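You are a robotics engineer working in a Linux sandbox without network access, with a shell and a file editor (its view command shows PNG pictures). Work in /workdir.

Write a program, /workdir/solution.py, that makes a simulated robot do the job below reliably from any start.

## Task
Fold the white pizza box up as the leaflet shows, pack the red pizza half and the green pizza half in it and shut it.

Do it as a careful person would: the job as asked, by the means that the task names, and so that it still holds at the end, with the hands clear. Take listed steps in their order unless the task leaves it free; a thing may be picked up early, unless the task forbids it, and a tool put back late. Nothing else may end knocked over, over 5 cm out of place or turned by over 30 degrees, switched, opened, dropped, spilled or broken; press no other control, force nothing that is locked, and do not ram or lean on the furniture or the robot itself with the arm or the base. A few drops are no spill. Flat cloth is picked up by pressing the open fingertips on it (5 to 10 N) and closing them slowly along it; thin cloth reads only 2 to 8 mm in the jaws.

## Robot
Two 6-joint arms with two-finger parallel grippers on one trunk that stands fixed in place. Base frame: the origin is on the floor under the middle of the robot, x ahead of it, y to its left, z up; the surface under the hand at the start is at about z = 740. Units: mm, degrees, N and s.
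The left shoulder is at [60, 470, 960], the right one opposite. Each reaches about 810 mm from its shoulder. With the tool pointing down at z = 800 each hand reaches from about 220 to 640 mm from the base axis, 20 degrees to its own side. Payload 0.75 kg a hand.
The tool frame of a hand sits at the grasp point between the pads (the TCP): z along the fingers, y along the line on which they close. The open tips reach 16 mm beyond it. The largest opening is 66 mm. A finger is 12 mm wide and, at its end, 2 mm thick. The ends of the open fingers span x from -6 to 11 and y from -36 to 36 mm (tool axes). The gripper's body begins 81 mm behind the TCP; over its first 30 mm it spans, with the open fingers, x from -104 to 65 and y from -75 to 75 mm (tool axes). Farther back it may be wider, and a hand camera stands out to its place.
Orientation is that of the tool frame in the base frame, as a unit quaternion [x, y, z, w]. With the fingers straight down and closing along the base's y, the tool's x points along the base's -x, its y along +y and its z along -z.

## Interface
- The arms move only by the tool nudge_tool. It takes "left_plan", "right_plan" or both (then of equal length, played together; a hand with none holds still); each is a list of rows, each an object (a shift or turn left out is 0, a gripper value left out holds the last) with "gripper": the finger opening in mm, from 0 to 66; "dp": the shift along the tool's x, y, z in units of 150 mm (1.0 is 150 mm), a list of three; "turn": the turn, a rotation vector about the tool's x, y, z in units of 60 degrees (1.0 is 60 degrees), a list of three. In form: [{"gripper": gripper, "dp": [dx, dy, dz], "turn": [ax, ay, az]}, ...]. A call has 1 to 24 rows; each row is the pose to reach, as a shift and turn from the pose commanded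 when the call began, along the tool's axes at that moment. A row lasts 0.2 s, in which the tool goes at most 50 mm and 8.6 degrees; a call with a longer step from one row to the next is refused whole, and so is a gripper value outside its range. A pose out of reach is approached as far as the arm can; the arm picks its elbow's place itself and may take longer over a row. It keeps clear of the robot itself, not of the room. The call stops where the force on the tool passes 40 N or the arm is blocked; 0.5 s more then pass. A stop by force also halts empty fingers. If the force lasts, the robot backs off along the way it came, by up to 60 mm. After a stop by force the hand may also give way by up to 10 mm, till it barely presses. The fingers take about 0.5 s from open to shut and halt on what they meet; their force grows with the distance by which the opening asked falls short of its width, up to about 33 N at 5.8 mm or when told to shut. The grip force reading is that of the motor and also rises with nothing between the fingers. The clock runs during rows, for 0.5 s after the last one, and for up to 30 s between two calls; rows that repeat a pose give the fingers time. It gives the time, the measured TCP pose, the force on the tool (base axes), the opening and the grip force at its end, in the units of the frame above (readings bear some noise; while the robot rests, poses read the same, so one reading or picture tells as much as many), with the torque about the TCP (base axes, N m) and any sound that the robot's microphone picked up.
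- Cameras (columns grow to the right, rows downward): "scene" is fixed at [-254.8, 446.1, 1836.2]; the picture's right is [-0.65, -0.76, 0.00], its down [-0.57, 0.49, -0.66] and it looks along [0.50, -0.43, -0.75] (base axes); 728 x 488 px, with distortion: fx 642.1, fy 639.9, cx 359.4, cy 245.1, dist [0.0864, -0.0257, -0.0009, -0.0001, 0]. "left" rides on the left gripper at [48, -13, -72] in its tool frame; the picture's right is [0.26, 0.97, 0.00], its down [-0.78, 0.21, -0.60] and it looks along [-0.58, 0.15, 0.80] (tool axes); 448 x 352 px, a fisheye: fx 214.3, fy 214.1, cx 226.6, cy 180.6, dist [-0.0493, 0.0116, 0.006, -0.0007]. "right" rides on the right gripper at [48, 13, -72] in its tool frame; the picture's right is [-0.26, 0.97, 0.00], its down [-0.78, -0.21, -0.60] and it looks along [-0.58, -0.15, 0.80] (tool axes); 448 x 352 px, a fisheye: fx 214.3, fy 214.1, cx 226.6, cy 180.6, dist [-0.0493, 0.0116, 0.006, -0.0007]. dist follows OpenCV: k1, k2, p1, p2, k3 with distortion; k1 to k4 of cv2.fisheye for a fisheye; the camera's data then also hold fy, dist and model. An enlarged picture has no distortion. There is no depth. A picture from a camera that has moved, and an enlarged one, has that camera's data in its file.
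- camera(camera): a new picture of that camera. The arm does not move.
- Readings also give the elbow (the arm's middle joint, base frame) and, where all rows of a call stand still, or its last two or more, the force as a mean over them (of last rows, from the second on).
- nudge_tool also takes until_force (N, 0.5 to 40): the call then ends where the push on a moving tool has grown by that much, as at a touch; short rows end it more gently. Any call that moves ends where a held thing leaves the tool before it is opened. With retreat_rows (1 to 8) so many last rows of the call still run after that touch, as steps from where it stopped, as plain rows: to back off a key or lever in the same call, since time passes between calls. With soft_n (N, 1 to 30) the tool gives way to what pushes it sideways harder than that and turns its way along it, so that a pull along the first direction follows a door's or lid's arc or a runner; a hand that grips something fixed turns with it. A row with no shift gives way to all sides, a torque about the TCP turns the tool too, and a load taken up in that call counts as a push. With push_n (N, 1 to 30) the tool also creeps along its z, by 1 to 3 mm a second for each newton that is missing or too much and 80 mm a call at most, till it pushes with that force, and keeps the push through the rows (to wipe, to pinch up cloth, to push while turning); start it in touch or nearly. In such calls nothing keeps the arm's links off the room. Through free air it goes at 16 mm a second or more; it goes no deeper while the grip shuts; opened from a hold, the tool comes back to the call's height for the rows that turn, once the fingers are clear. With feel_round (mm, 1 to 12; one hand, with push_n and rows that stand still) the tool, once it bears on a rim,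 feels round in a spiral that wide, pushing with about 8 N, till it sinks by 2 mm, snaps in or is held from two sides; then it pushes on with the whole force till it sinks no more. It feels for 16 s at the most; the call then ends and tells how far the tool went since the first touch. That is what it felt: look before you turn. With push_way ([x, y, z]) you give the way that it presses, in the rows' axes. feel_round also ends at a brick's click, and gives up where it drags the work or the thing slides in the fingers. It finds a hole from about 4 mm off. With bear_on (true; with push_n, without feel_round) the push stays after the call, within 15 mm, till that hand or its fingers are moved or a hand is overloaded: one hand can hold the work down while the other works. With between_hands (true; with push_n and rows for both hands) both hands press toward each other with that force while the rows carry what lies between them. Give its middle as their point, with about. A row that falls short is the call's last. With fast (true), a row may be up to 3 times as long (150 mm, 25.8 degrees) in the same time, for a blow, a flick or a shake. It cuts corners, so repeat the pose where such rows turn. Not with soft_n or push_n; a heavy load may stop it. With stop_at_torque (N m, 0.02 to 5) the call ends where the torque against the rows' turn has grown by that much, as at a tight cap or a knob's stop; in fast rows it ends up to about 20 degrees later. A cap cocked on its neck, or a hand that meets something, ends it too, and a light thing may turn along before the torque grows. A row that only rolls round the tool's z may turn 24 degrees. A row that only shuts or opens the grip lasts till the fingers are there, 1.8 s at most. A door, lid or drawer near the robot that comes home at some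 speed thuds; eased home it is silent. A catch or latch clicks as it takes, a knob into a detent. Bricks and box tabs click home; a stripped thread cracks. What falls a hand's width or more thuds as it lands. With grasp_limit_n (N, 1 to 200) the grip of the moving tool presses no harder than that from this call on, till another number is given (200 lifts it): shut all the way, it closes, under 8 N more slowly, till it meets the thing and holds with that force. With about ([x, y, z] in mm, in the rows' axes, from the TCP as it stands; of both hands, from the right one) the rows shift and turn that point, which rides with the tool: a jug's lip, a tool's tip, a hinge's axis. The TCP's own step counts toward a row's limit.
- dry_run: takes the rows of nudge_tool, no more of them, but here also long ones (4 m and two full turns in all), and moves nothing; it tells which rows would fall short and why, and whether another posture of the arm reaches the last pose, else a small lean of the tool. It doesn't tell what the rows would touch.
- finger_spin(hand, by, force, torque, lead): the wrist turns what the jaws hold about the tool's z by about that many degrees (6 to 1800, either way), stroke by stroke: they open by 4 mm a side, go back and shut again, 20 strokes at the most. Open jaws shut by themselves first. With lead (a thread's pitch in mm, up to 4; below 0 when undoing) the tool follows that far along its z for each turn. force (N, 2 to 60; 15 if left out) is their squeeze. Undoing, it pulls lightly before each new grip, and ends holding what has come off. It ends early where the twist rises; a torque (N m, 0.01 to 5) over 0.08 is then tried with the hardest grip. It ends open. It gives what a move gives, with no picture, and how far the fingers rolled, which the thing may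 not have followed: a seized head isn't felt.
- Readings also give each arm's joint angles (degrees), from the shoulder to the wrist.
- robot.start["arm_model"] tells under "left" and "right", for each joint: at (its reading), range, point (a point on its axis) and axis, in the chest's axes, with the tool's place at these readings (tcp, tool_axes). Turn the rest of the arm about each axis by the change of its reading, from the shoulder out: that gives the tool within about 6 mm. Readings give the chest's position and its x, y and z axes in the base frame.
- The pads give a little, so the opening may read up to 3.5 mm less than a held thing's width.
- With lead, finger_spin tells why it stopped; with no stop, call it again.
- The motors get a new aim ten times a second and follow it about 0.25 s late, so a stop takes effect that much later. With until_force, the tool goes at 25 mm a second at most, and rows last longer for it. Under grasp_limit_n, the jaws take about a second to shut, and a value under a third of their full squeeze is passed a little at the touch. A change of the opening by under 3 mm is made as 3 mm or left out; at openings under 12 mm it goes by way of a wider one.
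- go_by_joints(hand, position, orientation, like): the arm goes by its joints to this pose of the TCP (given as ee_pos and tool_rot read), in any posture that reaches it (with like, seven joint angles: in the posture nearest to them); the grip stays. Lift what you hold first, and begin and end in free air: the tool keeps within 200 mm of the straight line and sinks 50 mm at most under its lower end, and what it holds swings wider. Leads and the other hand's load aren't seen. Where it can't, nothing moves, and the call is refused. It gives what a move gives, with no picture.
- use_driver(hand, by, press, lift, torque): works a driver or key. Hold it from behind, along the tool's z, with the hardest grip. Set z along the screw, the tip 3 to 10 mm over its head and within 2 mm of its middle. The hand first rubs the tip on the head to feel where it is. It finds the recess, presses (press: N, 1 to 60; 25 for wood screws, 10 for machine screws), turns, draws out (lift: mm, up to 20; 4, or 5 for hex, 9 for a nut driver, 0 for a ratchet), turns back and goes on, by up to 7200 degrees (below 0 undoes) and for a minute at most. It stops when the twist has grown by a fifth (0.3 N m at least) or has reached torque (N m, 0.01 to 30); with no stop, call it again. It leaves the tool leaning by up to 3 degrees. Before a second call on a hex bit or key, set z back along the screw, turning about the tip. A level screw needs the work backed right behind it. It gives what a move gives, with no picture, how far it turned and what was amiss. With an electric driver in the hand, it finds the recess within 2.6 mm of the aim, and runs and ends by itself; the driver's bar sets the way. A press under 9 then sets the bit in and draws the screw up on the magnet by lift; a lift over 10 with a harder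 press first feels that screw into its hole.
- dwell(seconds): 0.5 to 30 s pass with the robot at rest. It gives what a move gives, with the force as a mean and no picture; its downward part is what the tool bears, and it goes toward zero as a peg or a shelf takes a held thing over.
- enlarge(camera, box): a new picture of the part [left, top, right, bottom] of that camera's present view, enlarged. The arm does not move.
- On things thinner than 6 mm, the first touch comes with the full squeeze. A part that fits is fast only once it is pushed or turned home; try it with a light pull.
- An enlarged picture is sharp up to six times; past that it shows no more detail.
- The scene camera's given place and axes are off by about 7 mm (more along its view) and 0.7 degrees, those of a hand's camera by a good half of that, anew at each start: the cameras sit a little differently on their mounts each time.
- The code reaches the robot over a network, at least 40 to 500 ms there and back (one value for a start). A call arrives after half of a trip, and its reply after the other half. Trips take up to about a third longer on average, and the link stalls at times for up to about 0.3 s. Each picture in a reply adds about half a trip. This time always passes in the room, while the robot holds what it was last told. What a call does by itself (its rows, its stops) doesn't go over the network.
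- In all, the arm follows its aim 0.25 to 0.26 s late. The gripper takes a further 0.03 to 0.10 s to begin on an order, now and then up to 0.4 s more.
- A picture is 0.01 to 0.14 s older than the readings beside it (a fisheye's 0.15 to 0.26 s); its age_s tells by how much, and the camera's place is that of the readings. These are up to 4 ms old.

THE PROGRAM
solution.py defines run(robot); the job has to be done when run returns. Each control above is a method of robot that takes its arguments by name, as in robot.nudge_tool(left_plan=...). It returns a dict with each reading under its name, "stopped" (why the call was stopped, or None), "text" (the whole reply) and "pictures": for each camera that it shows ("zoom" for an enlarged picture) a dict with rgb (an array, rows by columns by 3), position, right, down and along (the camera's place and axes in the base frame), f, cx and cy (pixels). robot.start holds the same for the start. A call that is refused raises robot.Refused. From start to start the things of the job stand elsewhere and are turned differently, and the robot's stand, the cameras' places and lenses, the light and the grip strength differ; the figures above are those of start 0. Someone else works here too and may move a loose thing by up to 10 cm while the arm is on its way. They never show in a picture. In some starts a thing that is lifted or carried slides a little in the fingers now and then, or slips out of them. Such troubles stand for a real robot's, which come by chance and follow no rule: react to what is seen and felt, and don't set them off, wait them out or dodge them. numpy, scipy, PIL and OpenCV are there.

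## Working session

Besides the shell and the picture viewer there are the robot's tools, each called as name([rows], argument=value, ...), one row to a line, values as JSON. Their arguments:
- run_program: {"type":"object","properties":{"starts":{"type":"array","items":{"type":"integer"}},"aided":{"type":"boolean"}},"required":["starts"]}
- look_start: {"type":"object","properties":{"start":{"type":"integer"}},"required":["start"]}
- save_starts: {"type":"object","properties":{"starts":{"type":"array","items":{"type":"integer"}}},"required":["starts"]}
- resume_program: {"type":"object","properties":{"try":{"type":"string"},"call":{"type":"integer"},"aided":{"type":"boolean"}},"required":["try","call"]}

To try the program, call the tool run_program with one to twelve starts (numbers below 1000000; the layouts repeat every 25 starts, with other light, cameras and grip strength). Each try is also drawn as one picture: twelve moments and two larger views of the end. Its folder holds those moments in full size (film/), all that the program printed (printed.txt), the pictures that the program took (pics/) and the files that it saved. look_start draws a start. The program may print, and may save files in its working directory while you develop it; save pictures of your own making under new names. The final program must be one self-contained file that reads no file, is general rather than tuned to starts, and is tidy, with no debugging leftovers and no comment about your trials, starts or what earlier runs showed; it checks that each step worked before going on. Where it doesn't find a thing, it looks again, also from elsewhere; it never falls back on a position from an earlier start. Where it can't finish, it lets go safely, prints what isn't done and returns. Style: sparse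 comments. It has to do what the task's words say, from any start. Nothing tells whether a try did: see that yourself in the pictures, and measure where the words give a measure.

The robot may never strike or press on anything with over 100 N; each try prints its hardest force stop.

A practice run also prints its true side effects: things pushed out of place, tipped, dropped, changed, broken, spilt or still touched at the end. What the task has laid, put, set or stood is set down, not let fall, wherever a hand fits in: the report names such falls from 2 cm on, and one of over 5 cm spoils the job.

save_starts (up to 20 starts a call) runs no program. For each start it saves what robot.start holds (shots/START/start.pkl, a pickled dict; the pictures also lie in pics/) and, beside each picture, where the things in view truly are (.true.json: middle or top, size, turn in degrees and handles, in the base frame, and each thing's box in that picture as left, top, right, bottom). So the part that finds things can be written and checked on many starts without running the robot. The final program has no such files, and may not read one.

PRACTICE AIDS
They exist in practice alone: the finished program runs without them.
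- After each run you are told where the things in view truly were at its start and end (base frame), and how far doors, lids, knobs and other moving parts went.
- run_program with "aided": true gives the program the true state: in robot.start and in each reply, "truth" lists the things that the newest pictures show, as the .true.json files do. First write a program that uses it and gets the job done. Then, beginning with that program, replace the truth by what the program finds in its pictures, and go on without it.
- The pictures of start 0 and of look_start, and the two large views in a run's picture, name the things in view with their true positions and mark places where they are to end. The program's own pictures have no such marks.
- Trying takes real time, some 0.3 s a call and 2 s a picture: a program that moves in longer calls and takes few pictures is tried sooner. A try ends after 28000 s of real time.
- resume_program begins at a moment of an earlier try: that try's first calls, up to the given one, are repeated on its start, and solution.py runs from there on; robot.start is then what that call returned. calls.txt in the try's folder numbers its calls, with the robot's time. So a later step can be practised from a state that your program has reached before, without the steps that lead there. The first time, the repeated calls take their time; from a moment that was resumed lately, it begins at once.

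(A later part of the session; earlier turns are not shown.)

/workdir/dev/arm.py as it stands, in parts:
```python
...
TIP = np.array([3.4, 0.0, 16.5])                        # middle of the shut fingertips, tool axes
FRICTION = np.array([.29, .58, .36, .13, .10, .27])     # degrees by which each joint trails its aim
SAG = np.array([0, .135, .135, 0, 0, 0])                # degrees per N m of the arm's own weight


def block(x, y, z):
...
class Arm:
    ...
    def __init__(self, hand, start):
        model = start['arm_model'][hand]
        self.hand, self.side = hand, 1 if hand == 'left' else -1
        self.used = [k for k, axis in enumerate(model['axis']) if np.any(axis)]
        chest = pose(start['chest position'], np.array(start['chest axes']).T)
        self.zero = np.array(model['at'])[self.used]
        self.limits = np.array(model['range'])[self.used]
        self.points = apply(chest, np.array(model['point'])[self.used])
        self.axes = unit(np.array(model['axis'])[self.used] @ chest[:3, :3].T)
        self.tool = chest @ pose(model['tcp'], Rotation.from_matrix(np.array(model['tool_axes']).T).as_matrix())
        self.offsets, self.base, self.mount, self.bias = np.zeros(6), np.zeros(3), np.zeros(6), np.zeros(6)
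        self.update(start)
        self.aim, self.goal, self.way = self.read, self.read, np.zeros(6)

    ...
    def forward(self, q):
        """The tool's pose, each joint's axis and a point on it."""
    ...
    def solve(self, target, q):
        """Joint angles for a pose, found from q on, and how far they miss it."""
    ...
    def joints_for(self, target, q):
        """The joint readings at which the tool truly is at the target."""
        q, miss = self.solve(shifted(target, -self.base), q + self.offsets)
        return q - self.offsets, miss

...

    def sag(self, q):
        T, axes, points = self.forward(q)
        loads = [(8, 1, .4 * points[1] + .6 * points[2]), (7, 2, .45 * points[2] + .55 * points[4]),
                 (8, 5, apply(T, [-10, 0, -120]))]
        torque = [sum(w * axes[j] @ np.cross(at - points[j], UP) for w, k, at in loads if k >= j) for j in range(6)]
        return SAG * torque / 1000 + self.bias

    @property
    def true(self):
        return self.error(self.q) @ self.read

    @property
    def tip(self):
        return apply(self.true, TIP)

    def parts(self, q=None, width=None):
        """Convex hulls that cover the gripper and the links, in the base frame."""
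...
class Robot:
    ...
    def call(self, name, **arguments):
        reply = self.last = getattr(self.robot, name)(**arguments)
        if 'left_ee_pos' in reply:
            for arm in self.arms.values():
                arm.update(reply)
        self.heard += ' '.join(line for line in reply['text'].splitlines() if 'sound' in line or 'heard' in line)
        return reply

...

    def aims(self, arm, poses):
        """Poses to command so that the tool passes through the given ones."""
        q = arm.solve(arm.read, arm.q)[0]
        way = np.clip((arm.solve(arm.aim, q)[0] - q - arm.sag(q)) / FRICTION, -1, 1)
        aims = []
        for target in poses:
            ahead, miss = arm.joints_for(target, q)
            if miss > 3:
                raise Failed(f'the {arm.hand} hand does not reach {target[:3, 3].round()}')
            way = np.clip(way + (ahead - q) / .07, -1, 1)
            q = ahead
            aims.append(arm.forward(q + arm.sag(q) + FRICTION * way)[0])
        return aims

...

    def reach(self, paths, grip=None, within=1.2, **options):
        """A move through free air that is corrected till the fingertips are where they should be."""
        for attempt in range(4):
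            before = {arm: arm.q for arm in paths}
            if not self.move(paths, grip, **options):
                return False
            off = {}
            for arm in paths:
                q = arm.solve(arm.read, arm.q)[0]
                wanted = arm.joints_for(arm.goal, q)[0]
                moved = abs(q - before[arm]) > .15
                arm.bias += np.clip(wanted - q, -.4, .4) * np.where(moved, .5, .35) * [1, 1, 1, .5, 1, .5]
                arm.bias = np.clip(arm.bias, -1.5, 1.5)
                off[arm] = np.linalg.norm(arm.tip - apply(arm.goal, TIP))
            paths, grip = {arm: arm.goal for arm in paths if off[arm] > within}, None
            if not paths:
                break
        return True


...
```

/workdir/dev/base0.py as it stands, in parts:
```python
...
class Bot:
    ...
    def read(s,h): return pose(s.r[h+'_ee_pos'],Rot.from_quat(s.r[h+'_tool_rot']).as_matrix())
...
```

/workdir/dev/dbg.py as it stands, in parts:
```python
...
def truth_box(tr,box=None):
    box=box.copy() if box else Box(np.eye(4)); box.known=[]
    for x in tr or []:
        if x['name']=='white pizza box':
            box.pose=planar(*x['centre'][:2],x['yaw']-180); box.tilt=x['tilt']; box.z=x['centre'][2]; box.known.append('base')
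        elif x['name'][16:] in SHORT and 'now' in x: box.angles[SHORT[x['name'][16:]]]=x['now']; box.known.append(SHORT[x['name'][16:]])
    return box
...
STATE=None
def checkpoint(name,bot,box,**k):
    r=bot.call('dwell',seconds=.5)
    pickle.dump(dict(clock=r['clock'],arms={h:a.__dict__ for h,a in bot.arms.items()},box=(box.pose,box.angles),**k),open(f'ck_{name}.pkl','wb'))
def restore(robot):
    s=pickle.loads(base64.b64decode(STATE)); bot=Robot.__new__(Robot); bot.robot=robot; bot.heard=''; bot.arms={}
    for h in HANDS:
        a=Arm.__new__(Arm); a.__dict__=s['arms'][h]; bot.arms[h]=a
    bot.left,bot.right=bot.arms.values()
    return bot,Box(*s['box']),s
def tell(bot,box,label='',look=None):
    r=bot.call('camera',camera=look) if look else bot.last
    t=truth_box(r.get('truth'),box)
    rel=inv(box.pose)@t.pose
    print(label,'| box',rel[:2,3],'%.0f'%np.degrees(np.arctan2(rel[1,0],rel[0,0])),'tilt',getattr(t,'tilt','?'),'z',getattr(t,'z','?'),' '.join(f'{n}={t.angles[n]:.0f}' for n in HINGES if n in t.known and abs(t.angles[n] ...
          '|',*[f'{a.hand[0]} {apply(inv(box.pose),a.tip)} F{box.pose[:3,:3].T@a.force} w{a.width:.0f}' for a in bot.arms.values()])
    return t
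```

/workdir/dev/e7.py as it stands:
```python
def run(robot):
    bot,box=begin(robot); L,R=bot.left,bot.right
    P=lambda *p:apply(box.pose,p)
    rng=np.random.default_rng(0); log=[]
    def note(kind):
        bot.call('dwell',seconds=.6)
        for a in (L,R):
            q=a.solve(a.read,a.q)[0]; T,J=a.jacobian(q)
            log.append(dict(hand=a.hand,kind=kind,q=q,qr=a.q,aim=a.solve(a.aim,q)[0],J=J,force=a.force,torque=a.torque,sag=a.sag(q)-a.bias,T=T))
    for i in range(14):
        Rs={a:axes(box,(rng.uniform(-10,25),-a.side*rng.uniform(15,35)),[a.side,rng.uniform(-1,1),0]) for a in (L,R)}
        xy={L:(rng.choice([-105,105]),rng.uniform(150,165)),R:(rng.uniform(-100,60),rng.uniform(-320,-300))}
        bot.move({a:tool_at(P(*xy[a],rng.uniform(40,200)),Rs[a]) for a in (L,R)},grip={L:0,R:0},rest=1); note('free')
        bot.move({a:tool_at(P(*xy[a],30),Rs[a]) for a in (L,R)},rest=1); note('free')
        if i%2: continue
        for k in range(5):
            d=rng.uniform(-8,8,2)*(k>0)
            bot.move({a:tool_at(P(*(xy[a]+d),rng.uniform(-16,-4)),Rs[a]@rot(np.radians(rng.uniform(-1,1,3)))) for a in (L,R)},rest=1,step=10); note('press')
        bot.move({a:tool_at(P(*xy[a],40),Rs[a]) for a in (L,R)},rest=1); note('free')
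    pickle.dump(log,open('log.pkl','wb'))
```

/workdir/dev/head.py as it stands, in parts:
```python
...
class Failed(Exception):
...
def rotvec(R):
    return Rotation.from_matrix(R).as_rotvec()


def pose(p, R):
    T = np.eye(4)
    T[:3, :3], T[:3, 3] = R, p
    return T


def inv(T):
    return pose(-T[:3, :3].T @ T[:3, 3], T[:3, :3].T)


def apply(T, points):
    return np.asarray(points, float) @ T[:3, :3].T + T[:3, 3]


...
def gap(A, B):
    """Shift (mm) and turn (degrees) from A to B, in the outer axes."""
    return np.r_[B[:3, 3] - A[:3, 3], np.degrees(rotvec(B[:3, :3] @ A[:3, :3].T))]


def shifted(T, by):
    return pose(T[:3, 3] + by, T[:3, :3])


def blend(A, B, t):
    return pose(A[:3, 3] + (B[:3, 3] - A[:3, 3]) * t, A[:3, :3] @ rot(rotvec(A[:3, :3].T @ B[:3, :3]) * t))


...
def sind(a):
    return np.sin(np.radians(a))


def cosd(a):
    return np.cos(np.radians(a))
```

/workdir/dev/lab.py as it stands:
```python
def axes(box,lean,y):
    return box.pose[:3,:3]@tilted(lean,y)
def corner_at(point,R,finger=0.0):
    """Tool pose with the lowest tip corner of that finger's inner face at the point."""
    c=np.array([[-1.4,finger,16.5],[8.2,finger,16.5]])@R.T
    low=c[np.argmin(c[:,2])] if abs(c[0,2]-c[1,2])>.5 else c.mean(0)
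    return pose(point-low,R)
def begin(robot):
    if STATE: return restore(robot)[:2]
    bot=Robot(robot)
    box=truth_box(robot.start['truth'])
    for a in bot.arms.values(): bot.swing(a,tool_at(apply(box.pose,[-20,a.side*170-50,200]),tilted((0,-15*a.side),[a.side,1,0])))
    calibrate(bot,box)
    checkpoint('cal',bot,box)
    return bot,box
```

resume_program(try="009_start9", call=18)

```text
start 9: the program crashed; ended at 58 s after 22 calls; force stops 4, the hardest at 48 N; side effects: none; picture: runs/011_start9/film.png
truly, at the start (base frame, mm): white pizza box middle [383.0, 38.0, 741.0], turned 174.0 degrees; red pizza half middle [574.0, 71.0, 756.0], turned 92.0 degrees; white pizza box inside top [383.0, 36.0, 743.0], turned 174.0 degrees; green pizza half middle [576.0, -19.0, 756.0], turned -88.0 degrees; white pizza box lid middle [364.0, -139.0, 741.0], turned to 0.0 degrees (shut 90.0, open 0.0); white pizza box lid flap middle [355.0, -221.0, 741.0], turned to 0.0 degrees (shut 90.0, open 0.0); white pizza box left lid wing middle [452.0, -152.0, 741.0], turned to 0.0 degrees (shut 90.0, open 0.0); white pizza box right front ear middle [295.0, 142.0, 741.0], turned to -0.0 degrees (shut 90.0, open 0.0); white pizza box right lid wing middle [275.0, -132.0, 741.0], turned to 0.0 degrees (shut 90.0, open 0.0); white pizza box back wall middle [373.0, -53.0, 741.0], turned to -0.0 degrees (shut 90.0, open 0.0); white pizza box front wall middle [393.0, 129.0, 741.0], turned to -0.0 degrees (shut 90.0, open 0.0); white pizza box wall top middle [396.0, 155.0, 741.0], turned to -0.0 degrees (shut 90.0, open 0.0); white pizza box right side middle [284.0, 49.0, 741.0], turned to -0.0 degrees (shut 90.0, open 0.0); white pizza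 box inner wall middle [399.0, 180.0, 741.0], turned to 0.0 degrees (shut 90.0, open 0.0); white pizza box left back ear middle [471.0, -63.0, 741.0], turned to 0.0 degrees (shut 90.0, open 0.0); white pizza box right back ear middle [275.0, -42.0, 741.0], turned to 0.0 degrees (shut 90.0, open 0.0)
truly, at the end (base frame, mm): white pizza box middle [383.0, 38.0, 741.0], turned 174.0 degrees; red pizza half middle [574.0, 71.0, 756.0], turned 92.0 degrees; white pizza box inside top [383.0, 36.0, 743.0], turned 174.0 degrees; green pizza half middle [576.0, -19.0, 756.0], turned -88.0 degrees; white pizza box lid flap middle [355.0, -221.0, 741.0], turned to 0.0 degrees (shut 90.0, open 0.0); white pizza box lid middle [364.0, -139.0, 741.0], turned to 0.0 degrees (shut 90.0, open 0.0); white pizza box right front ear middle [295.0, 142.0, 741.0], turned to -0.0 degrees (shut 90.0, open 0.0); white pizza box right lid wing middle [275.0, -132.0, 741.0], turned to 0.0 degrees (shut 90.0, open 0.0); parasol canopy middle [398.0, -435.0, 760.0], turned -90.0 degrees; white pizza box inner wall middle [399.0, 180.0, 741.0], turned to 0.0 degrees (shut 90.0, open 0.0); white pizza box left lid wing middle [452.0, -152.0, 741.0], turned to 0.0 degrees (shut 90.0, open 0.0); white pizza box wall top middle [396.0, 155.0, 741.0], turned to -0.0 degrees (shut 90.0, open 0.0); white pizza box front wall middle [393.0, 129.0, 741.0], turned to -0.0 degrees (shut 90.0, open 0.0); white pizza box right side middle [284.0, 49.0, 741.0], turned to -0.0 degrees (shut 90.0, open 0.0); white pizza box back wall middle [373.0, -53.0, 741.0], turned to -0.0 degrees (shut 90.0, open 0.0); white pizza box right back ear middle [275.0, -42.0, 741.0], turned to 0.0 degrees (shut 90.0, open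 0.0)
truly, parts that move: white pizza box lid turns from 90 (shut) to 0 (open) degrees: 0 at the start, 0 to 0 on the way, 0 at the end; white pizza box lid flap turns from 90 (shut) to 0 (open) degrees: 0 at the start, 0 to 0 on the way, 0 at the end; white pizza box left lid wing turns from 90 (shut) to 0 (open) degrees: 0 at the start, 0 to 0 on the way, 0 at the end; white pizza box right front ear turns from 90 (shut) to 0 (open) degrees: -0 at the start, -0 to -0 on the way, -0 at the end; white pizza box right lid wing turns from 90 (shut) to 0 (open) degrees: 0 at the start, 0 to 0 on the way, 0 at the end; white pizza box back wall turns from 90 (shut) to 0 (open) degrees: -0 at the start, -0 to -0 on the way, -0 at the end; white pizza box front wall turns from 90 (shut) to 0 (open) degrees: -0 at the start, -0 to -0 on the way, -0 at the end; white pizza box wall top turns from 90 (shut) to 0 (open) degrees: -0 at the start, -0 to -0 on the way, -0 at the end
stopped: stopped in row 6 (right hand): the force on the tool passed its limit at 48 N (the readings are from after the stop); the commanded pose is now the measured one
stopped: stopped in row 3 (right hand): the force on the tool passed its limit at 40 N (the readings are from after the stop); the commanded pose is now the measured one
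stopped: stopped in row 3 (right hand): the force on the tool passed its limit at 46 N (the readings are from after the stop); the commanded pose is now the measured one
stopped: stopped in row 3 (right hand): the force on the tool passed its limit at 40 N (the readings are from after the stop); the commanded pose is now the measured one
Traceback (most recent call last):
  File "solution.py", line 741, in run
    bot.move({a:tool_at(P(*xy[a],30),Rs[a]) for a in (L,R)},rest=1); note('free')
    ~~~~~~~~^^^^^^^^^^^^^^^^^^^^^^^^^^^^^^^^^^^^^^^^^^^^^^^^^^^^^^^
  File "solution.py", line 334, in move
    aims = {arm: self.aims(arm, poses[arm] + poses[arm][-1:] * rest) for arm in paths}
                 ~~~~~~~~~^^^^^^^^^^^^^^^^^^^^^^^^^^^^^^^^^^^^^^^^^^
  File "solution.py", line 315, in aims
    raise Failed(f'the {arm.hand} hand does not reach {target[:3, 3].round()}')
<run_path>.Failed: the left hand does not reach [296. 210. 812.]
```

```bash
cd /workdir && sed -i 's/xy={L:(rng.choice(\[-105,105\]),rng.uniform(150,165)),R:(rng.uniform(-100,60),rng.uniform(-320,-300))}/xy={L:(rng.uniform(-60,60),rng.uniform(50,100)),R:(rng.uniform(-50,50),rng.uniform(-150,-100))}/' dev/e7.py && ./mk @009/cal dbg lab e7; python3 -c "
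import pickle,numpy as np
s=pickle.load(open('runs/009_start9/ck_cal.pkl','rb'));a=s['arms']['left'];print(a['limits'],a['zero'],a['axes'].round(2),a['points'].round())"
```

```text
009_start9 [['18', '25.0', 's', 'dwell']]
[[-175.  175.]
 [-104.   70.]
 [   2.  178.]
 [-175.  175.]
 [-105.  126.]
 [-175.  175.]] [5.161e+01 1.577e+01 8.254e+01 2.000e-02 8.306e+01 5.124e+01] [[ 0.    0.   -1.  ]
 [ 0.78  0.62  0.  ]
 [ 0.78  0.62  0.  ]
 [-0.61  0.78  0.14]
 [ 0.78  0.62 -0.  ]
 [ 0.02 -0.02  1.  ]] [[  60.  470.  912.]
 [  60.  470.  960.]
 [ 146.  361. 1232.]
 [ 269.  206. 1204.]
 [ 330.  128. 1189.]
 [ 329.  130. 1084.]]
```

resume_program(try="009_start9", call=18)

```text
start 9: the program crashed; ended at 68 s after 30 calls; force stops 0; side effects: pizza box front is still touched; picture: runs/012_start9/film.png
truly, at the start (base frame, mm): white pizza box middle [383.0, 38.0, 741.0], turned 174.0 degrees; red pizza half middle [574.0, 71.0, 756.0], turned 92.0 degrees; white pizza box inside top [383.0, 36.0, 743.0], turned 174.0 degrees; green pizza half middle [576.0, -19.0, 756.0], turned -88.0 degrees; white pizza box lid middle [364.0, -139.0, 741.0], turned to 0.0 degrees (shut 90.0, open 0.0); white pizza box lid flap middle [355.0, -221.0, 741.0], turned to 0.0 degrees (shut 90.0, open 0.0); white pizza box left lid wing middle [452.0, -152.0, 741.0], turned to 0.0 degrees (shut 90.0, open 0.0); white pizza box right front ear middle [295.0, 142.0, 741.0], turned to -0.0 degrees (shut 90.0, open 0.0); white pizza box right lid wing middle [275.0, -132.0, 741.0], turned to 0.0 degrees (shut 90.0, open 0.0); white pizza box back wall middle [373.0, -53.0, 741.0], turned to -0.0 degrees (shut 90.0, open 0.0); white pizza box front wall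 middle [393.0, 129.0, 741.0], turned to -0.0 degrees (shut 90.0, open 0.0); white pizza box wall top middle [396.0, 155.0, 741.0], turned to -0.0 degrees (shut 90.0, open 0.0); white pizza box right side middle [284.0, 49.0, 741.0], turned to -0.0 degrees (shut 90.0, open 0.0); white pizza box inner wall middle [399.0, 180.0, 741.0], turned to 0.0 degrees (shut 90.0, open 0.0); white pizza box left back ear middle [471.0, -63.0, 741.0], turned to 0.0 degrees (shut 90.0, open 0.0); white pizza box right back ear middle [275.0, -42.0, 741.0], turned to 0.0 degrees (shut 90.0, open 0.0)
truly, at the end (base frame, mm): white pizza box middle [388.0, 37.0, 742.0], turned 173.0 degrees; red pizza half middle [577.0, 70.0, 756.0], turned 91.0 degrees; white pizza box inside top [388.0, 35.0, 743.0], turned 173.0 degrees; green pizza half middle [577.0, -20.0, 756.0], turned -89.0 degrees; white pizza box front wall middle [399.0, 128.0, 741.0], turned to -0.0 degrees (shut 90.0, open 0.0); white pizza box wall top middle [402.0, 154.0, 742.0], turned to 0.1 degrees (shut 90.0, open 0.0); white pizza box back wall middle [377.0, -54.0, 742.0], turned to -0.0 degrees (shut 90.0, open 0.0); white pizza box inner wall middle [405.0, 179.0, 742.0], turned to -0.0 degrees (shut 90.0, open 0.0); white pizza box lid middle [367.0, -140.0, 742.0], turned to 0.0 degrees (shut 90.0, open 0.0); white pizza box left front ear middle [498.0, 119.0, 742.0], turned to 0.1 degrees (shut 90.0, open 0.0); white pizza box right back ear middle [279.0, -41.0, 742.0], turned to 0.0 degrees (shut 90.0, open 0.0); white pizza box right lid wing middle [278.0, -132.0, 742.0], turned to 0.0 degrees (shut 90.0, open 0.0); white pizza box left side middle [487.0, 25.0, 742.0], turned to 0.0 degrees (shut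 90.0, open 0.0); white pizza box right front ear middle [301.0, 143.0, 742.0], turned to 0.0 degrees (shut 90.0, open 0.0); white pizza box left back ear middle [475.0, -65.0, 742.0], turned to 0.0 degrees (shut 90.0, open 0.0); white pizza box left lid wing middle [455.0, -153.0, 742.0], turned to 0.0 degrees (shut 90.0, open 0.0)
truly, parts that move: white pizza box lid turns from 90 (shut) to 0 (open) degrees: 0 at the start, 0 to 0.2 on the way, 0 at the end; white pizza box lid flap turns from 90 (shut) to 0 (open) degrees: 0 at the start, 0 to 0 on the way, 0 at the end; white pizza box left lid wing turns from 90 (shut) to 0 (open) degrees: 0 at the start, 0 to 0 on the way, 0 at the end; white pizza box right front ear turns from 90 (shut) to 0 (open) degrees: -0 at the start, -0 to -0 on the way, 0 at the end; white pizza box right lid wing turns from 90 (shut) to 0 (open) degrees: 0 at the start, 0 to 0 on the way, 0 at the end; white pizza box back wall turns from 90 (shut) to 0 (open) degrees: -0 at the start, -0 to -0 on the way, -0 at the end; white pizza box front wall turns from 90 (shut) to 0 (open) degrees: -0 at the start, -0 to -0 on the way, -0 at the end; white pizza box wall top turns from 90 (shut) to 0 (open) degrees: -0 at the start, -0 to 0.1 on the way, 0.1 at the end
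Traceback (most recent call last):
  File "solution.py", line 745, in run
    bot.move({a:tool_at(P(*(xy[a]+d),rng.uniform(-16,-4)),Rs[a]@rot(np.radians(rng.uniform(-1,1,3)))) for a in (L,R)},rest=1,step=10); note('press')
    ~~~~~~~~^^^^^^^^^^^^^^^^^^^^^^^^^^^^^^^^^^^^^^^^^^^^^^^^^^^^^^^^^^^^^^^^^^^^^^^^^^^^^^^^^^^^^^^^^^^^^^^^^^^^^^^^^^^^^^^^^^^^^^^^^
  File "solution.py", line 334, in move
    aims = {arm: self.aims(arm, poses[arm] + poses[arm][-1:] * rest) for arm in paths}
                 ~~~~~~~~~^^^^^^^^^^^^^^^^^^^^^^^^^^^^^^^^^^^^^^^^^^
  File "solution.py", line 315, in aims
    raise Failed(f'the {arm.hand} hand does not reach {target[:3, 3].round()}')
<run_path>.Failed: the right hand does not reach [379. -89. 750.]
```

```bash
cd /workdir && sed -i 's/(rng.uniform(-10,25),-a.side\*rng.uniform(15,35))/(rng.uniform(0,15),-a.side*rng.uniform(10,25))/' dev/e7.py && sed -i "s/    for i in range(14):/    for i in range(14):\n        pickle.dump(log,open('log.pkl','wb'))/" dev/e7.py && ./mk @009/cal dbg lab e7
```

```text
009_start9 [['18', '25.0', 's', 'dwell']]
```

resume_program(try="009_start9", call=18)

```text
start 9: the program ran to its end; ended at 227 s after 140 calls; force stops 1, the hardest at 40 N; side effects: none; picture: runs/013_start9/film.png
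truly, at the start (base frame, mm): white pizza box middle [383.0, 38.0, 741.0], turned 174.0 degrees; red pizza half middle [574.0, 71.0, 756.0], turned 92.0 degrees; white pizza box inside top [383.0, 36.0, 743.0], turned 174.0 degrees; green pizza half middle [576.0, -19.0, 756.0], turned -88.0 degrees; white pizza box lid middle [364.0, -139.0, 741.0], turned to 0.0 degrees (shut 90.0, open 0.0); white pizza box lid flap middle [355.0, -221.0, 741.0], turned to 0.0 degrees (shut 90.0, open 0.0); white pizza box left lid wing middle [452.0, -152.0, 741.0], turned to 0.0 degrees (shut 90.0, open 0.0); white pizza box right front ear middle [295.0, 142.0, 741.0], turned to -0.0 degrees (shut 90.0, open 0.0); white pizza box right lid wing middle [275.0, -132.0, 741.0], turned to 0.0 degrees (shut 90.0, open 0.0); white pizza box back wall middle [373.0, -53.0, 741.0], turned to -0.0 degrees (shut 90.0, open 0.0); white pizza box front wall middle [393.0, 129.0, 741.0], turned to -0.0 degrees (shut 90.0, open 0.0); white pizza box wall top middle [396.0, 155.0, 741.0], turned to -0.0 degrees (shut 90.0, open 0.0); white pizza box right side middle [284.0, 49.0, 741.0], turned to -0.0 degrees (shut 90.0, open 0.0); white pizza box inner wall middle [399.0, 180.0, 741.0], turned to 0.0 degrees (shut 90.0, open 0.0); white pizza box left back ear middle [471.0, -63.0, 741.0], turned to 0.0 degrees (shut 90.0, open 0.0); white pizza box right back ear middle [275.0, -42.0, 741.0], turned to 0.0 degrees (shut 90.0, open 0.0)
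truly, at the end (base frame, mm): white pizza box middle [406.0, 49.0, 742.0], turned 175.0 degrees; red pizza half middle [589.0, 68.0, 756.0], turned 86.0 degrees; white pizza box inside top [406.0, 47.0, 743.0], turned 175.0 degrees; green pizza half middle [582.0, -21.0, 756.0], turned -94.0 degrees; white pizza box front wall middle [413.0, 141.0, 742.0], turned to -0.0 degrees (shut 90.0, open 0.0); white pizza box right back ear middle [300.0, -34.0, 742.0], turned to 0.0 degrees (shut 90.0, open 0.0); white pizza box wall top middle [415.0, 166.0, 742.0], turned to 0.2 degrees (shut 90.0, open 0.0); white pizza box back wall middle [399.0, -42.0, 742.0], turned to -0.0 degrees (shut 90.0, open 0.0); white pizza box right lid wing middle [303.0, -124.0, 742.0], turned to 0.1 degrees (shut 90.0, open 0.0); white pizza box left front ear middle [512.0, 135.0, 742.0], turned to 0.2 degrees (shut 90.0, open 0.0); white pizza box inner wall middle [417.0, 192.0, 742.0], turned to -0.0 degrees (shut 90.0, open 0.0); white pizza box lid middle [392.0, -129.0, 741.0], turned to 0.0 degrees (shut 90.0, open 0.0); white pizza box left side middle [505.0, 41.0, 742.0], turned to 0.0 degrees (shut 90.0, open 0.0); white pizza box right side middle [307.0, 57.0, 742.0], turned to 0.0 degrees (shut 90.0, open 0.0); white pizza box right front ear middle [314.0, 151.0, 742.0], turned to 0.0 degrees (shut 90.0, open 0.0); white pizza box left back ear middle [497.0, -50.0, 742.0], turned to 0.0 degrees (shut 90.0, open 0.0)
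truly, parts that move: white pizza box lid turns from 90 (shut) to 0 (open) degrees: 0 at the start, 0 to 0.3 on the way, 0 at the end; white pizza box lid flap turns from 90 (shut) to 0 (open) degrees: 0 at the start, 0 to 0 on the way, 0 at the end; white pizza box left lid wing turns from 90 (shut) to 0 (open) degrees: 0 at the start, 0 to 0.1 on the way, 0.1 at the end; white pizza box right front ear turns from 90 (shut) to 0 (open) degrees: -0 at the start, -0 to -0 on the way, 0 at the end; white pizza box right lid wing turns from 90 (shut) to 0 (open) degrees: 0 at the start, 0 to 0.1 on the way, 0.1 at the end; white pizza box back wall turns from 90 (shut) to 0 (open) degrees: -0 at the start, -0.1 to -0 on the way, -0 at the end; white pizza box front wall turns from 90 (shut) to 0 (open) degrees: -0 at the start, -0 to -0 on the way, -0 at the end; white pizza box wall top turns from 90 (shut) to 0 (open) degrees: -0 at the start, -0 to 0.2 on the way, 0.2 at the end
stopped: stopped in row 6 (right hand): the force on the tool passed its limit at 40 N (the readings are from after the stop); the commanded pose is now the measured one
```

```bash
cd /workdir && cat > tmp/fitk.py <<'E'
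import pickle,numpy as np,sys
np.set_printoptions(precision=3,suppress=True,linewidth=200)
log=pickle.load(open(sys.argv[1],'rb'))
for hand in ('left','right'):
    L=[l for l in log if l['hand']==hand]
    tau=[];lag=[];sag=[];kind=[]
    for l in L:
        J=l['J']; p=l['T'][:3,3]
        t=J[:3].T@l['force']*180/np.pi/1000+J[3:].T@l['torque']
        tau.append(t); lag.append(l['aim']-l['q']); sag.append(l['sag']); kind.append(l['kind']=='press')
    tau,lag,sag,kind=map(np.array,(tau,lag,sag,kind))
    print(hand)
    for j in range(6):
        A=np.c_[-tau[:,j],sag[:,j],np.ones(len(L))]; w=np.ones(len(L),bool)
        for _ in range(4):
            c=np.linalg.lstsq(A[w],lag[w,j],rcond=None)[0]; r=lag[:,j]-A@c; w=abs(r)<3*np.median(abs(r))*1.5
        print(j,c,'res',r[w].std().round(3),w.sum(),len(w),'tau free',np.percentile(tau[~kind,j],[5,25,50,75,95]),'tau all',tau[:,j].min().round(2),tau[:,j].max().round(2))
E
python3 tmp/fitk.py runs/013_start9/log.pkl
```

```text
left
0 [0.514 0.    0.058] res 0.261 70 70 tau free [-0.526 -0.196 -0.059  0.176  0.445] tau all -1.85 1.19
1 [ 0.265 -0.057 -0.21 ] res 0.534 69 70 tau free [-1.75  -1.425  0.529  2.01   2.49 ] tau all -8.16 2.63
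2 [0.242 1.793 0.496] res 0.281 70 70 tau free [-2.492 -1.287 -1.05   1.39   1.715] tau all -5.56 2.99
3 [ 0.456  0.    -0.103] res 0.378 68 70 tau free [-0.326 -0.126  0.05   0.142  0.246] tau all -0.55 0.78
4 [ 0.133  0.    -0.096] res 0.242 67 70 tau free [-1.543 -0.428 -0.174  0.06   0.537] tau all -1.87 3.05
5 [ 3.449  0.    -0.148] res 0.399 69 70 tau free [-0.116 -0.07   0.026  0.058  0.112] tau all -0.21 0.17
right
0 [ 0.564  0.    -0.295] res 0.275 70 70 tau free [-0.404 -0.096  0.251  0.377  0.695] tau all -1.5 1.35
1 [0.251 0.776 0.339] res 0.493 70 70 tau free [-2.102 -1.521  0.301  2.282  2.532] tau all -10.18 2.88
2 [0.213 4.015 1.516] res 0.243 70 70 tau free [-2.441 -1.621 -1.061  1.725  2.207] tau all -5.24 2.44
3 [0.583 0.    0.395] res 0.4 69 70 tau free [-0.185 -0.071  0.023  0.128  0.269] tau all -0.28 0.87
4 [ 0.175  0.    -0.29 ] res 0.34 70 70 tau free [-1.589 -0.454 -0.256  0.346  0.891] tau all -2.1 2.54
5 [ 2.05  0.   -0.33] res 0.442 69 70 tau free [-0.098 -0.04   0.006  0.032  0.119] tau all -0.13 0.13
```

```bash
cd /workdir && cat >> tmp/fitk.py <<'E'
    if hand=='left':
        for i in range(40): print(i,int(kind[i]),'lag',lag[i].round(2),'tau',(-tau[i]).round(2),'F',L[i]['force'])
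E
python3 tmp/fitk.py runs/013_start9/log.pkl | sed -n 8,50p
```

```text
0 0 lag [-0.11 -1.61 -1.06  0.02 -0.1  -0.12] tau [-0.44 -1.94 -1.24 -0.1  -0.08 -0.05] F [-0.6 -0.9 -4.2]
1 0 lag [-0.01 -0.27 -0.11  0.5  -0.17 -0.75] tau [ 0.1   1.33  1.17 -0.13  0.3  -0.08] F [ 1.2 -1.1  2.4]
2 1 lag [ 0.37  0.77  0.14  0.07 -1.06 -0.06] tau [ 0.79  6.8   1.86  0.13 -0.37 -0.  ] F [-2.9  5.1 16.7]
3 1 lag [-0.57  1.03 -0.9   0.04 -0.45 -0.41] tau [-0.5   6.28 -1.65 -0.1  -2.19 -0.08] F [-12.8  10.9  19.8]
4 1 lag [-0.08  0.7   0.64  0.03  0.24 -0.15] tau [-0.16  7.8   5.56 -0.24  1.6   0.02] F [ 3.  -3.5 14.1]
5 1 lag [ 0.3   1.56 -1.31  0.05 -0.54  0.37] tau [ 0.97  8.16 -2.46  0.38 -3.05 -0.01] F [-15.1  17.5  26.1]
6 1 lag [ 0.99  1.56 -1.16 -0.22 -1.04  0.47] tau [ 1.2   7.81 -2.25  0.33 -3.   -0.09] F [-13.6  16.5  25.2]
7 0 lag [ 0.08 -2.18  0.07 -0.14  0.11  0.73] tau [ 0.08 -0.52  2.4   0.    1.57  0.07] F [ 6.7 -6.2 -4.3]
8 0 lag [ 0.24 -2.05 -0.76 -0.07 -0.07  0.58] tau [ 0.36 -2.46 -1.56  0.55 -0.1   0.16] F [ 0.5  1.  -5.2]
9 0 lag [-0.05 -0.41  0.18  0.83 -0.29 -0.93] tau [ 0.12  1.32  1.13 -0.17  0.22 -0.09] F [ 1.2 -1.2  2.5]
10 0 lag [-0.32 -1.81 -1.16  0.18  0.22  0.24] tau [-0.25 -2.38 -1.31  0.07 -0.05  0.07] F [ 0.  -0.5 -5. ]
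11 0 lag [-0.22 -0.54  0.08  0.25 -0.27 -0.52] tau [ 0.02  1.75  1.14 -0.11  0.17 -0.04] F [ 0.6 -0.6  3.4]
12 1 lag [ 0.01 -0.05  0.13  0.07 -0.19 -0.07] tau [-0.02  1.14  1.07 -0.05  0.29  0.09] F [ 1.4 -1.1  1.7]
13 1 lag [-0.23 -0.67  0.18 -0.2  -0.05 -0.57] tau [ 0.37 -0.17  2.76 -0.18  1.68 -0.06] F [ 7.6 -6.5 -4.2]
14 1 lag [-0.28  1.54 -0.38 -0.51 -0.62  0.23] tau [-0.94  4.91 -0.42 -0.17 -1.67  0.05] F [-8.5  5.9 14.1]
15 1 lag [ 0.39  0.56 -0.55 -0.46 -0.18  0.67] tau [-0.22 -0.19 -2.55  0.16 -1.48  0.05] F [-6.6  6.   2.9]
16 1 lag [-0.26  1.46 -0.56 -0.54 -0.36 -0.09] tau [-0.66  4.   -1.29 -0.12 -1.88 -0.07] F [-9.5  7.4 12.6]
17 0 lag [-0.12 -0.89  0.2  -0.31  0.13  0.19] tau [ 0.33 -0.01  2.79 -0.05  1.87  0.06] F [ 7.5 -6.3 -3.3]
18 0 lag [ 0.31  0.08 -0.45  0.06 -0.23 -0.03] tau [ 0.07 -0.78 -1.43  0.12 -0.76  0.04] F [-2.2  2.6 -0.3]
19 0 lag [ 0.18  0.51  0.25 -0.02 -0.33 -0.35] tau [ 0.06  1.43  0.9  -0.06  0.14 -0.03] F [ 0.4 -0.3  2.8]
20 0 lag [ 0.31 -0.58 -0.55 -0.08  0.35 -0.55] tau [ 0.54 -0.87  0.27 -0.06  0.63 -0.17] F [ 2.6 -1.7 -2.3]
21 0 lag [ 0.2   0.46  0.59  0.25 -0.08 -0.65] tau [-0.13  1.34  1.21 -0.2   0.2  -0.03] F [ 0.9 -1.4  2.6]
22 1 lag [ 0.47  1.1  -0.16 -0.07 -0.7  -0.52] tau [-0.45  3.62 -1.17 -0.02 -1.47 -0.06] F [-7.2  6.5 12.5]
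23 1 lag [-0.82  0.94  1.26 -0.65  0.17 -0.15] tau [-1.19  5.04  5.55 -0.78  1.11  0.05] F [ 4.4 -8.7  6.9]
24 1 lag [ 0.39  1.64 -0.44 -0.56  0.06  0.44] tau [ 0.18  4.4  -1.13  0.18 -1.27  0.04] F [-7.4  8.8 14.2]
25 1 lag [ 0.42 -0.08  0.32 -0.82  0.5   0.19] tau [ 0.35  0.86  2.61 -0.28  1.   -0.02] F [ 5.1 -4.6 -1.1]
26 1 lag [ 0.4   1.02 -0.57 -0.17  0.35  0.38] tau [-0.02  1.07 -1.93  0.3  -0.97  0.08] F [-5.4  6.2  5.7]
27 0 lag [-0.34 -0.83 -0.45 -0.17  0.21  0.05] tau [-0.46 -2.63 -2.01  0.26 -0.44  0.08] F [-1.7  0.6 -5.4]
28 0 lag [ 0.01  0.64 -0.91 -0.04  0.17  0.16] tau [-0.4  -1.26 -2.99  0.13 -1.78  0.08] F [-7.1  5.8 -2.5]
29 0 lag [ 0.35  0.58 -0.06 -0.15  0.05 -0.49] tau [ 0.36  1.52  1.05 -0.06  0.16 -0.07] F [ 1.2 -0.3  2.9]
30 0 lag [ 0.28 -1.11 -0.46 -0.03  0.08  0.15] tau [ 0.52 -2.3  -1.36  0.34 -0.01  0.1 ] F [ 0.7  1.  -4.7]
31 0 lag [ 0.33  0.67  0.24 -0.11 -0.16 -0.35] tau [-0.32  1.4   1.12 -0.24  0.22 -0.09] F [ 0.6 -1.7  2.5]
32 1 lag [-0.29  1.31 -0.68  0.22 -0.55 -1.12] tau [-0.32  3.53 -1.56 -0.05 -2.35 -0.07] F [-8.8  8.  12. ]
33 1 lag [-0.36  0.65 -0.35 -0.1  -0.21 -0.39] tau [-0.63  0.94 -1.21 -0.15 -1.24 -0.06] F [-5.1  3.3  4.4]
34 1 lag [ 0.63  0.25  0.33 -0.21 -0.    0.12] tau [0.46 1.98 1.89 0.06 0.64 0.09] F [ 3.1 -1.6  2.7]
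35 1 lag [ 0.69  0.64  0.48  0.33 -0.31 -0.07] tau [1.29 5.   3.45 0.32 0.71 0.16] F [ 4.5 -0.5  8.8]
36 1 lag [-0.11  0.5  -0.37 -0.01 -0.13 -0.68] tau [-0.85 -0.1  -2.7  -0.1  -1.85 -0.04] F [-8.2  5.6  3.5]
37 0 lag [ 0.27 -1.17  0.62 -0.16 -0.72  0.19] tau [ 0.06 -0.84  1.64 -0.05  1.53  0.07] F [ 5.5 -5.3 -4.2]
38 0 lag [ 0.15 -0.8   0.07  0.46  0.19 -0.85] tau [ 0.66  0.13  2.7   0.    1.53 -0.05] F [ 6.9 -6.2 -1.2]
39 0 lag [-0.17  0.61  0.42  1.   -0.36 -1.21] tau [-0.27  1.76  1.55 -0.21  0.39 -0.06] F [ 0.8 -1.9  3.2]
right
0 [ 0.564  0.    -0.295] res 0.275 70 70 tau free [-0.404 -0.096  0.251  0.377  0.695] tau all -1.5 1.35
1 [0.251 0.776 0.339] res 0.493 70 70 tau free [-2.102 -1.521  0.301  2.282  2.532] tau all -10.18 2.88
```

```bash
cd /workdir && python3 - <<'E'
s=open('/workdir/dev/arm.py').read()
s=s.replace("""SAG = np.array([0, .135, .135, 0, 0, 0])                # degrees per N m of the arm's own weight
""","""SAG = np.array([0, .135, .135, 0, 0, 0])                # degrees per N m of the arm's own weight
GIVE = np.array([.55, .27, .25, .6, .25, 3.0])          # degrees per N m of a load
""")
s=s.replace("self.aim, self.goal, self.way = self.read, self.read, np.zeros(6)","self.aim, self.goal, self.push = self.read, self.read, np.zeros(3)")
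s=s.replace("""    @property
    def true(self):""","""    def strain(self, q, push):
        \"\"\"How far the joints' aims must lie ahead for the fingertips to push with that force.\"\"\"
        T, axes, points = self.forward(q)
        return GIVE * (np.cross(axes, apply(T, TIP) - points) @ push) / 1000

    @property
    def true(self):""")
a=s.index("    def aims(self"); b=s.index("    def reach(self")
s=s[:a]+'''    def aims(self, arm, poses, pushes):
        """Poses to command so that the tool passes through the given ones with the given pushes."""
        q = arm.solve(arm.read, arm.q)[0]
        last = q + arm.strain(q, arm.push)
        way = np.clip((arm.solve(arm.aim, q)[0] - last - arm.sag(q)) / FRICTION, -1, 1)
        aims = []
        for target, push in zip(poses, pushes):
            q, miss = arm.joints_for(target, q)
            if miss > 3:
                raise Failed(f'the {arm.hand} hand does not reach {target[:3, 3].round()}')
            ahead = q + arm.strain(q, push)
            way, last = np.clip(way + (ahead - last) / .07, -1, 1), ahead
            aims.append(arm.forward(ahead + arm.sag(q) + FRICTION * way)[0])
        return aims

    def move(self, paths, grip=None, step=30.0, rest=0, **options):
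        """Takes each arm of paths through its poses, or pairs of pose and push. Tells whether it got there."""
        paths = {arm: [p if isinstance(p, tuple) else (p, np.zeros(3)) for p in (path if isinstance(path, list) else [path])]
                 for arm, path in paths.items()}
        poses, pushes = {arm: [] for arm in paths}, {arm: [] for arm in paths}
        last = {arm: (arm.goal, arm.push) for arm in paths}
        for k in range(max(map(len, paths.values()))):
            ahead = {arm: path[min(k, len(path) - 1)] for arm, path in paths.items()}
            gaps = np.array([np.r_[gap(last[arm][0], ahead[arm][0]), ahead[arm][1] - last[arm][1]] for arm in paths])
            count = int((np.linalg.norm(gaps.reshape(-1, 3, 3), axis=2) / [step, 5.5, 4]).max()) + 1
            for arm in paths:
                for t in np.arange(1, count + 1) / count:
                    poses[arm].append(blend(last[arm][0], ahead[arm][0], t))
                    pushes[arm].append(last[arm][1] * (1 - t) + np.multiply(ahead[arm][1], t))
            last = {arm: (T, np.asarray(push, float)) for arm, (T, push) in ahead.items()}
        aims = {arm: self.aims(arm, poses[arm], pushes[arm]) for arm in paths}
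        aims = {arm: aim + aim[-1:] * rest for arm, aim in aims.items()}
        for first in range(0, len(aims[next(iter(aims))]), 24):
            plans = {}
            for arm in paths:
                steps = [inv(arm.aim) @ aim for aim in aims[arm][first:first + 24]]
                rows = [{'dp': (D[:3, 3] / 150).tolist(), 'turn': (np.degrees(rotvec(D[:3, :3])) / 60).tolist()}
                        for D in steps]
                if grip and arm in grip:
                    rows[0]['gripper'] = float(grip[arm])
                plans[arm.hand + '_plan'] = rows
            reply = self.call('nudge_tool', **plans, **options)
            if reply['stopped']:
                print('stopped:', reply['stopped'])
                for arm in paths:
                    arm.aim, arm.goal, arm.push = arm.read, arm.true, np.zeros(3)
                return False
            for arm in paths:
                arm.aim = aims[arm][first:first + 24][-1]
        for arm in paths:
            arm.goal, arm.push = last[arm]
        return True

'''+s[b:]
open('/workdir/dev/arm.py','w').write(s)
s=open('/workdir/dev/dbg.py').read()
s=s.replace("a.__dict__=s['arms'][h];","a.__dict__=dict(push=np.zeros(3))|s['arms'][h];")
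s=s.replace("""    rel=inv(box.pose)@t.pose
""","""    rel=inv(box.pose)@shifted(t.pose,getattr(bot,'frame',0))
""")
s=s.replace("{apply(inv(box.pose),a.tip)}","{apply(inv(box.pose),a.true[:3,3]+a.true[:3,:3]@getattr(a,'watch',TIP))}")
open('/workdir/dev/dbg.py','w').write(s)
s=open('/workdir/dev/lab.py').read()
s=s.replace("    if STATE: return restore(robot)[:2]\n","""    if STATE:
        bot,box,s=restore(robot); bot.frame=s.get('frame',np.array([6.2,-3,0])); return bot,box
""").replace("    checkpoint('cal',bot,box)","    bot.frame=box.pose[:3,3]-truth_box(robot.start['truth']).pose[:3,3]\n    checkpoint('cal',bot,box)")
open('/workdir/dev/lab.py','w').write(s)
s=open('/workdir/dev/dbg.py').read()
s=s.replace("box=(box.pose,box.angles),**k)","box=(box.pose,box.angles),frame=bot.frame,**k)")
open('/workdir/dev/dbg.py','w').write(s)
E
cat > dev/e6.py <<'E'
def run(robot):
    bot,box=begin(robot); L,R=bot.left,bot.right
    P=lambda *p:apply(box.pose,p); V=lambda *p:box.pose[:3,:3]@p
    RR=axes(box,(10,25),[-1,0,0])
    RL=axes(box,(15,-15),[1,0,0]); L.watch=np.array([3.4,-33,16.5])
    bot.reach({R:corner_at(P(20,-45,12),RR),L:corner_at(P(-125,30,12),RL,-33)},grip={R:0})
    tell(bot,box,'above','scene')
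    bot.move({R:[corner_at(P(20,-45,3),RR),(corner_at(P(20,-45,3),RR),V(0,0,-14))]},step=5); tell(bot,box,'hold')
    bot.move({L:[corner_at(P(-125,30,0),RL,-33),(corner_at(P(-125,30,0),RL,-33),V(0,0,-3))]},step=5); tell(bot,box,'down')
    checkpoint('down',bot,box)
    bot.move({L:(corner_at(P(-121,30,0),RL,-33),V(5,0,-1.5))},step=4); tell(bot,box,'in')
    for a in (5,10,20,35,50,70,90):
        f=4*(a<45)
        bot.move({L:(corner_at(P(-76.5-44*cosd(a),30,min(44*sind(a),31)),RL,-33),V(f*cosd(a),0,-f*sind(a)*.5))},step=4); tell(bot,box,f'arc {a}')
    tell(bot,box,'pic','scene'); tell(bot,box,'pic','left')
    for x in (-80,-70,-60,-55,-50):
        bot.move({L:corner_at(P(x,30,28),RL,-33)},step=4); tell(bot,box,f'over {x}')
        bot.move({L:corner_at(P(-105,30,28),RL,-33)},step=8); tell(bot,box,f'back')
    bot.call('dwell',seconds=10); tell(bot,box,'later')
    tell(bot,box,'pic','scene')
E
./mk @009/cal dbg lab e6
```

```text
009_start9 [['18', '25.0', 's', 'dwell']]
```

resume_program(try="009_start9", call=18, aided=true)

```text
start 9: the program ran to its end; ended at 77 s after 30 calls; force stops 0; side effects: pizza box is still touched; picture: runs/014_start9/film.png
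truly, at the start (base frame, mm): white pizza box middle [383.0, 38.0, 741.0], turned 174.0 degrees; red pizza half middle [574.0, 71.0, 756.0], turned 92.0 degrees; white pizza box inside top [383.0, 36.0, 743.0], turned 174.0 degrees; green pizza half middle [576.0, -19.0, 756.0], turned -88.0 degrees; white pizza box lid middle [364.0, -139.0, 741.0], turned to 0.0 degrees (shut 90.0, open 0.0); white pizza box lid flap middle [355.0, -221.0, 741.0], turned to 0.0 degrees (shut 90.0, open 0.0); white pizza box left lid wing middle [452.0, -152.0, 741.0], turned to 0.0 degrees (shut 90.0, open 0.0); white pizza box right front ear middle [295.0, 142.0, 741.0], turned to -0.0 degrees (shut 90.0, open 0.0); white pizza box right lid wing middle [275.0, -132.0, 741.0], turned to 0.0 degrees (shut 90.0, open 0.0); white pizza box back wall middle [373.0, -53.0, 741.0], turned to -0.0 degrees (shut 90.0, open 0.0); white pizza box front wall middle [393.0, 129.0, 741.0], turned to -0.0 degrees (shut 90.0, open 0.0); white pizza box wall top middle [396.0, 155.0, 741.0], turned to -0.0 degrees (shut 90.0, open 0.0); white pizza box right side middle [284.0, 49.0, 741.0], turned to -0.0 degrees (shut 90.0, open 0.0); white pizza box inner wall middle [399.0, 180.0, 741.0], turned to 0.0 degrees (shut 90.0, open 0.0); white pizza box left back ear middle [471.0, -63.0, 741.0], turned to 0.0 degrees (shut 90.0, open 0.0); white pizza box right back ear middle [275.0, -42.0, 741.0], turned to 0.0 degrees (shut 90.0, open 0.0)
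truly, at the end (base frame, mm): white pizza box middle [384.0, 38.0, 741.0], turned 173.0 degrees; red pizza half middle [574.0, 71.0, 756.0], turned 92.0 degrees; white pizza box inside top [383.0, 37.0, 743.0], turned 173.0 degrees; green pizza half middle [576.0, -19.0, 756.0], turned -88.0 degrees; white pizza box back wall middle [373.0, -53.0, 742.0], turned to 0.0 degrees (shut 90.0, open 0.0); white pizza box right side middle [285.0, 50.0, 742.0], turned to 0.0 degrees (shut 90.0, open 0.0); white pizza box right front ear middle [296.0, 143.0, 742.0], turned to 0.0 degrees (shut 90.0, open 0.0); white pizza box left back ear middle [472.0, -63.0, 742.0], turned to 0.0 degrees (shut 90.0, open 0.0); white pizza box left side middle [482.0, 27.0, 742.0], turned to 0.0 degrees (shut 90.0, open 0.0); white pizza box front wall middle [394.0, 130.0, 742.0], turned to 0.0 degrees (shut 90.0, open 0.0); white pizza box right back ear middle [275.0, -41.0, 742.0], turned to 0.0 degrees (shut 90.0, open 0.0); white pizza box wall top middle [397.0, 155.0, 742.0], turned to -0.0 degrees (shut 90.0, open 0.0); white pizza box lid middle [363.0, -139.0, 742.0], turned to -0.0 degrees (shut 90.0, open 0.0); white pizza box inner wall middle [400.0, 181.0, 742.0], turned to -0.0 degrees (shut 90.0, open 0.0); white pizza box left lid wing middle [451.0, -152.0, 742.0], turned to -0.0 degrees (shut 90.0, open 0.0); white pizza box left front ear middle [493.0, 121.0, 742.0], turned to 0.0 degrees (shut 90.0, open 0.0)
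truly, parts that move: white pizza box lid turns from 90 (shut) to 0 (open) degrees: 0 at the start, 0 to 0 on the way, -0 at the end; white pizza box lid flap turns from 90 (shut) to 0 (open) degrees: 0 at the start, 0 to 0 on the way, 0 at the end; white pizza box left lid wing turns from 90 (shut) to 0 (open) degrees: 0 at the start, 0 to 0 on the way, -0 at the end; white pizza box right front ear turns from 90 (shut) to 0 (open) degrees: -0 at the start, -0 to -0 on the way, 0 at the end; white pizza box right lid wing turns from 90 (shut) to 0 (open) degrees: 0 at the start, 0 to 0 on the way, 0 at the end; white pizza box back wall turns from 90 (shut) to 0 (open) degrees: -0 at the start, -0 to -0 on the way, 0 at the end; white pizza box front wall turns from 90 (shut) to 0 (open) degrees: -0 at the start, -0 to -0 on the way, 0 at the end; white pizza box wall top turns from 90 (shut) to 0 (open) degrees: -0 at the start, -0 to -0 on the way, -0 at the end
box [1.3 0.8] -1 tilt 0 z 741.0  | l [-111.6   28.3   15.4] F[-1.3  0.1 -4.7] w66 r [ 19.7 -40.8   4.9] F[ 1.   1.3 18.5] w0
arc 35 | box [1.3 0.8] -1 tilt 0 z 741.0  | l [-106.2   30.3   24.2] F[-2.1  0.5 -6.5] w66 r [ 19.7 -40.8   4.9] F[ 1.9  2.1 17.5] w0
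arc 50 | box [1.3 0.8] -1 tilt 0 z 741.0  | l [-103.9   27.3   29.8] F[-1.   0.7 -4.8] w66 r [ 19.7 -40.8   4.9] F[ 1.7  1.9 18.5] w0
arc 70 | box [1.3 0.8] -1 tilt 0 z 741.0  | l [-91.   27.   30.8] F[-5.4  5.7  1.5] w66 r [ 19.8 -40.8   4.9] F[ 1.8  1.7 17.6] w0
arc 90 | box [1.3 0.8] -1 tilt 0 z 741.0  | l [-75.9  26.8  31.1] F[-5.2  5.3  2.5] w66 r [ 19.8 -40.8   4.9] F[ 1.5  1.1 17.9] w0
pic | box [1.3 0.8] -1 tilt 0 z 741.0  | l [-75.9  26.8  31.1] F[-5.2  5.3  2.5] w66 r [ 19.8 -40.8   4.9] F[ 1.5  1.1 17.9] w0
pic | box [1.3 0.8] -1 tilt 0 z 741.0  | l [-75.9  26.8  31.1] F[-5.2  5.3  2.5] w66 r [ 19.8 -40.8   4.9] F[ 1.5  1.1 17.9] w0
over -80 | box [1.3 0.8] -1 tilt 0 z 741.0  | l [-79.   26.2  28.5] F[ 1.7 -0.8  2. ] w66 r [ 19.8 -40.8   4.9] F[ 2.3  2.1 18.1] w0
back | box [1.3 0.8] -1 tilt 0 z 741.0  | l [-104.8   26.7   27.9] F[ 4.6 -4.4 -3.7] w66 r [ 19.7 -40.8   4.9] F[ 1.7  1.2 17.4] w0
over -70 | box [1.3 0.8] -1 tilt 0 z 741.0  | l [-69.5  26.6  28.1] F[-5.4  4.9  1.7] w66 r [ 19.7 -40.8   4.9] F[ 1.5  1.5 17.3] w0
back | box [1.3 0.8] -1 tilt 0 z 741.0  | l [-104.8   25.    28.1] F[ 6.4 -6.1 -4.3] w66 r [ 19.7 -40.8   4.9] F[ 2.6  2.3 17.4] w0
over -60 | box [1.3 0.8] -1 tilt 0 z 741.0  | l [-60.4  26.4  27.7] F[-6.1  6.1  2.6] w66 r [ 19.7 -40.8   4.9] F[ 1.1  2.4 18. ] w0
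back | box [1.3 0.8] -1 tilt 0 z 741.0  | l [-104.7   26.3   27.1] F[ 5.2 -6.1 -4. ] w66 r [ 19.7 -40.7   4.9] F[ 1.7  1.3 18.3] w0
over -55 | box [1.3 0.8] -1 tilt 0 z 741.0  | l [-54.3  26.9  27.6] F[-6.4  4.4  1.8] w66 r [ 19.7 -40.7   4.9] F[ 0.8  2.3 17.1] w0
back | box [1.3 0.8] -1 tilt 0 z 741.0  | l [-105.3   26.4   27.3] F[ 6.2 -6.4 -3.9] w66 r [ 19.7 -40.7   4.9] F[ 1.9  2.1 17.5] w0
over -50 | box [1.3 0.8] -1 tilt 0 z 741.0  | l [-50.1  28.3  27.7] F[-5.6  6.7  2.1] w66 r [ 19.7 -40.7   4.9] F[ 1.1  1.7 18.6] w0
back | box [1.3 0.8] -1 tilt 0 z 741.0  | l [-103.8   27.1   28.2] F[ 5.5 -4.4 -3.7] w66 r [ 19.7 -40.7   4.9] F[ 1.6  2.  18. ] w0
later | box [1.3 0.8] -1 tilt 0 z 741.0  | l [-104.    27.1   28.2] F[ 3.7 -4.  -4.3] w66 r [ 19.7 -40.7   4.9] F[ 1.3  1.8 18.5] w0
pic | box [1.3 0.8] -1 tilt 0 z 741.0  | l [-104.    27.1   28.2] F[ 3.7 -4.  -4.3] w66 r [ 19.7 -40.7   4.9] F[ 1.3  1.8 18.5] w0
```

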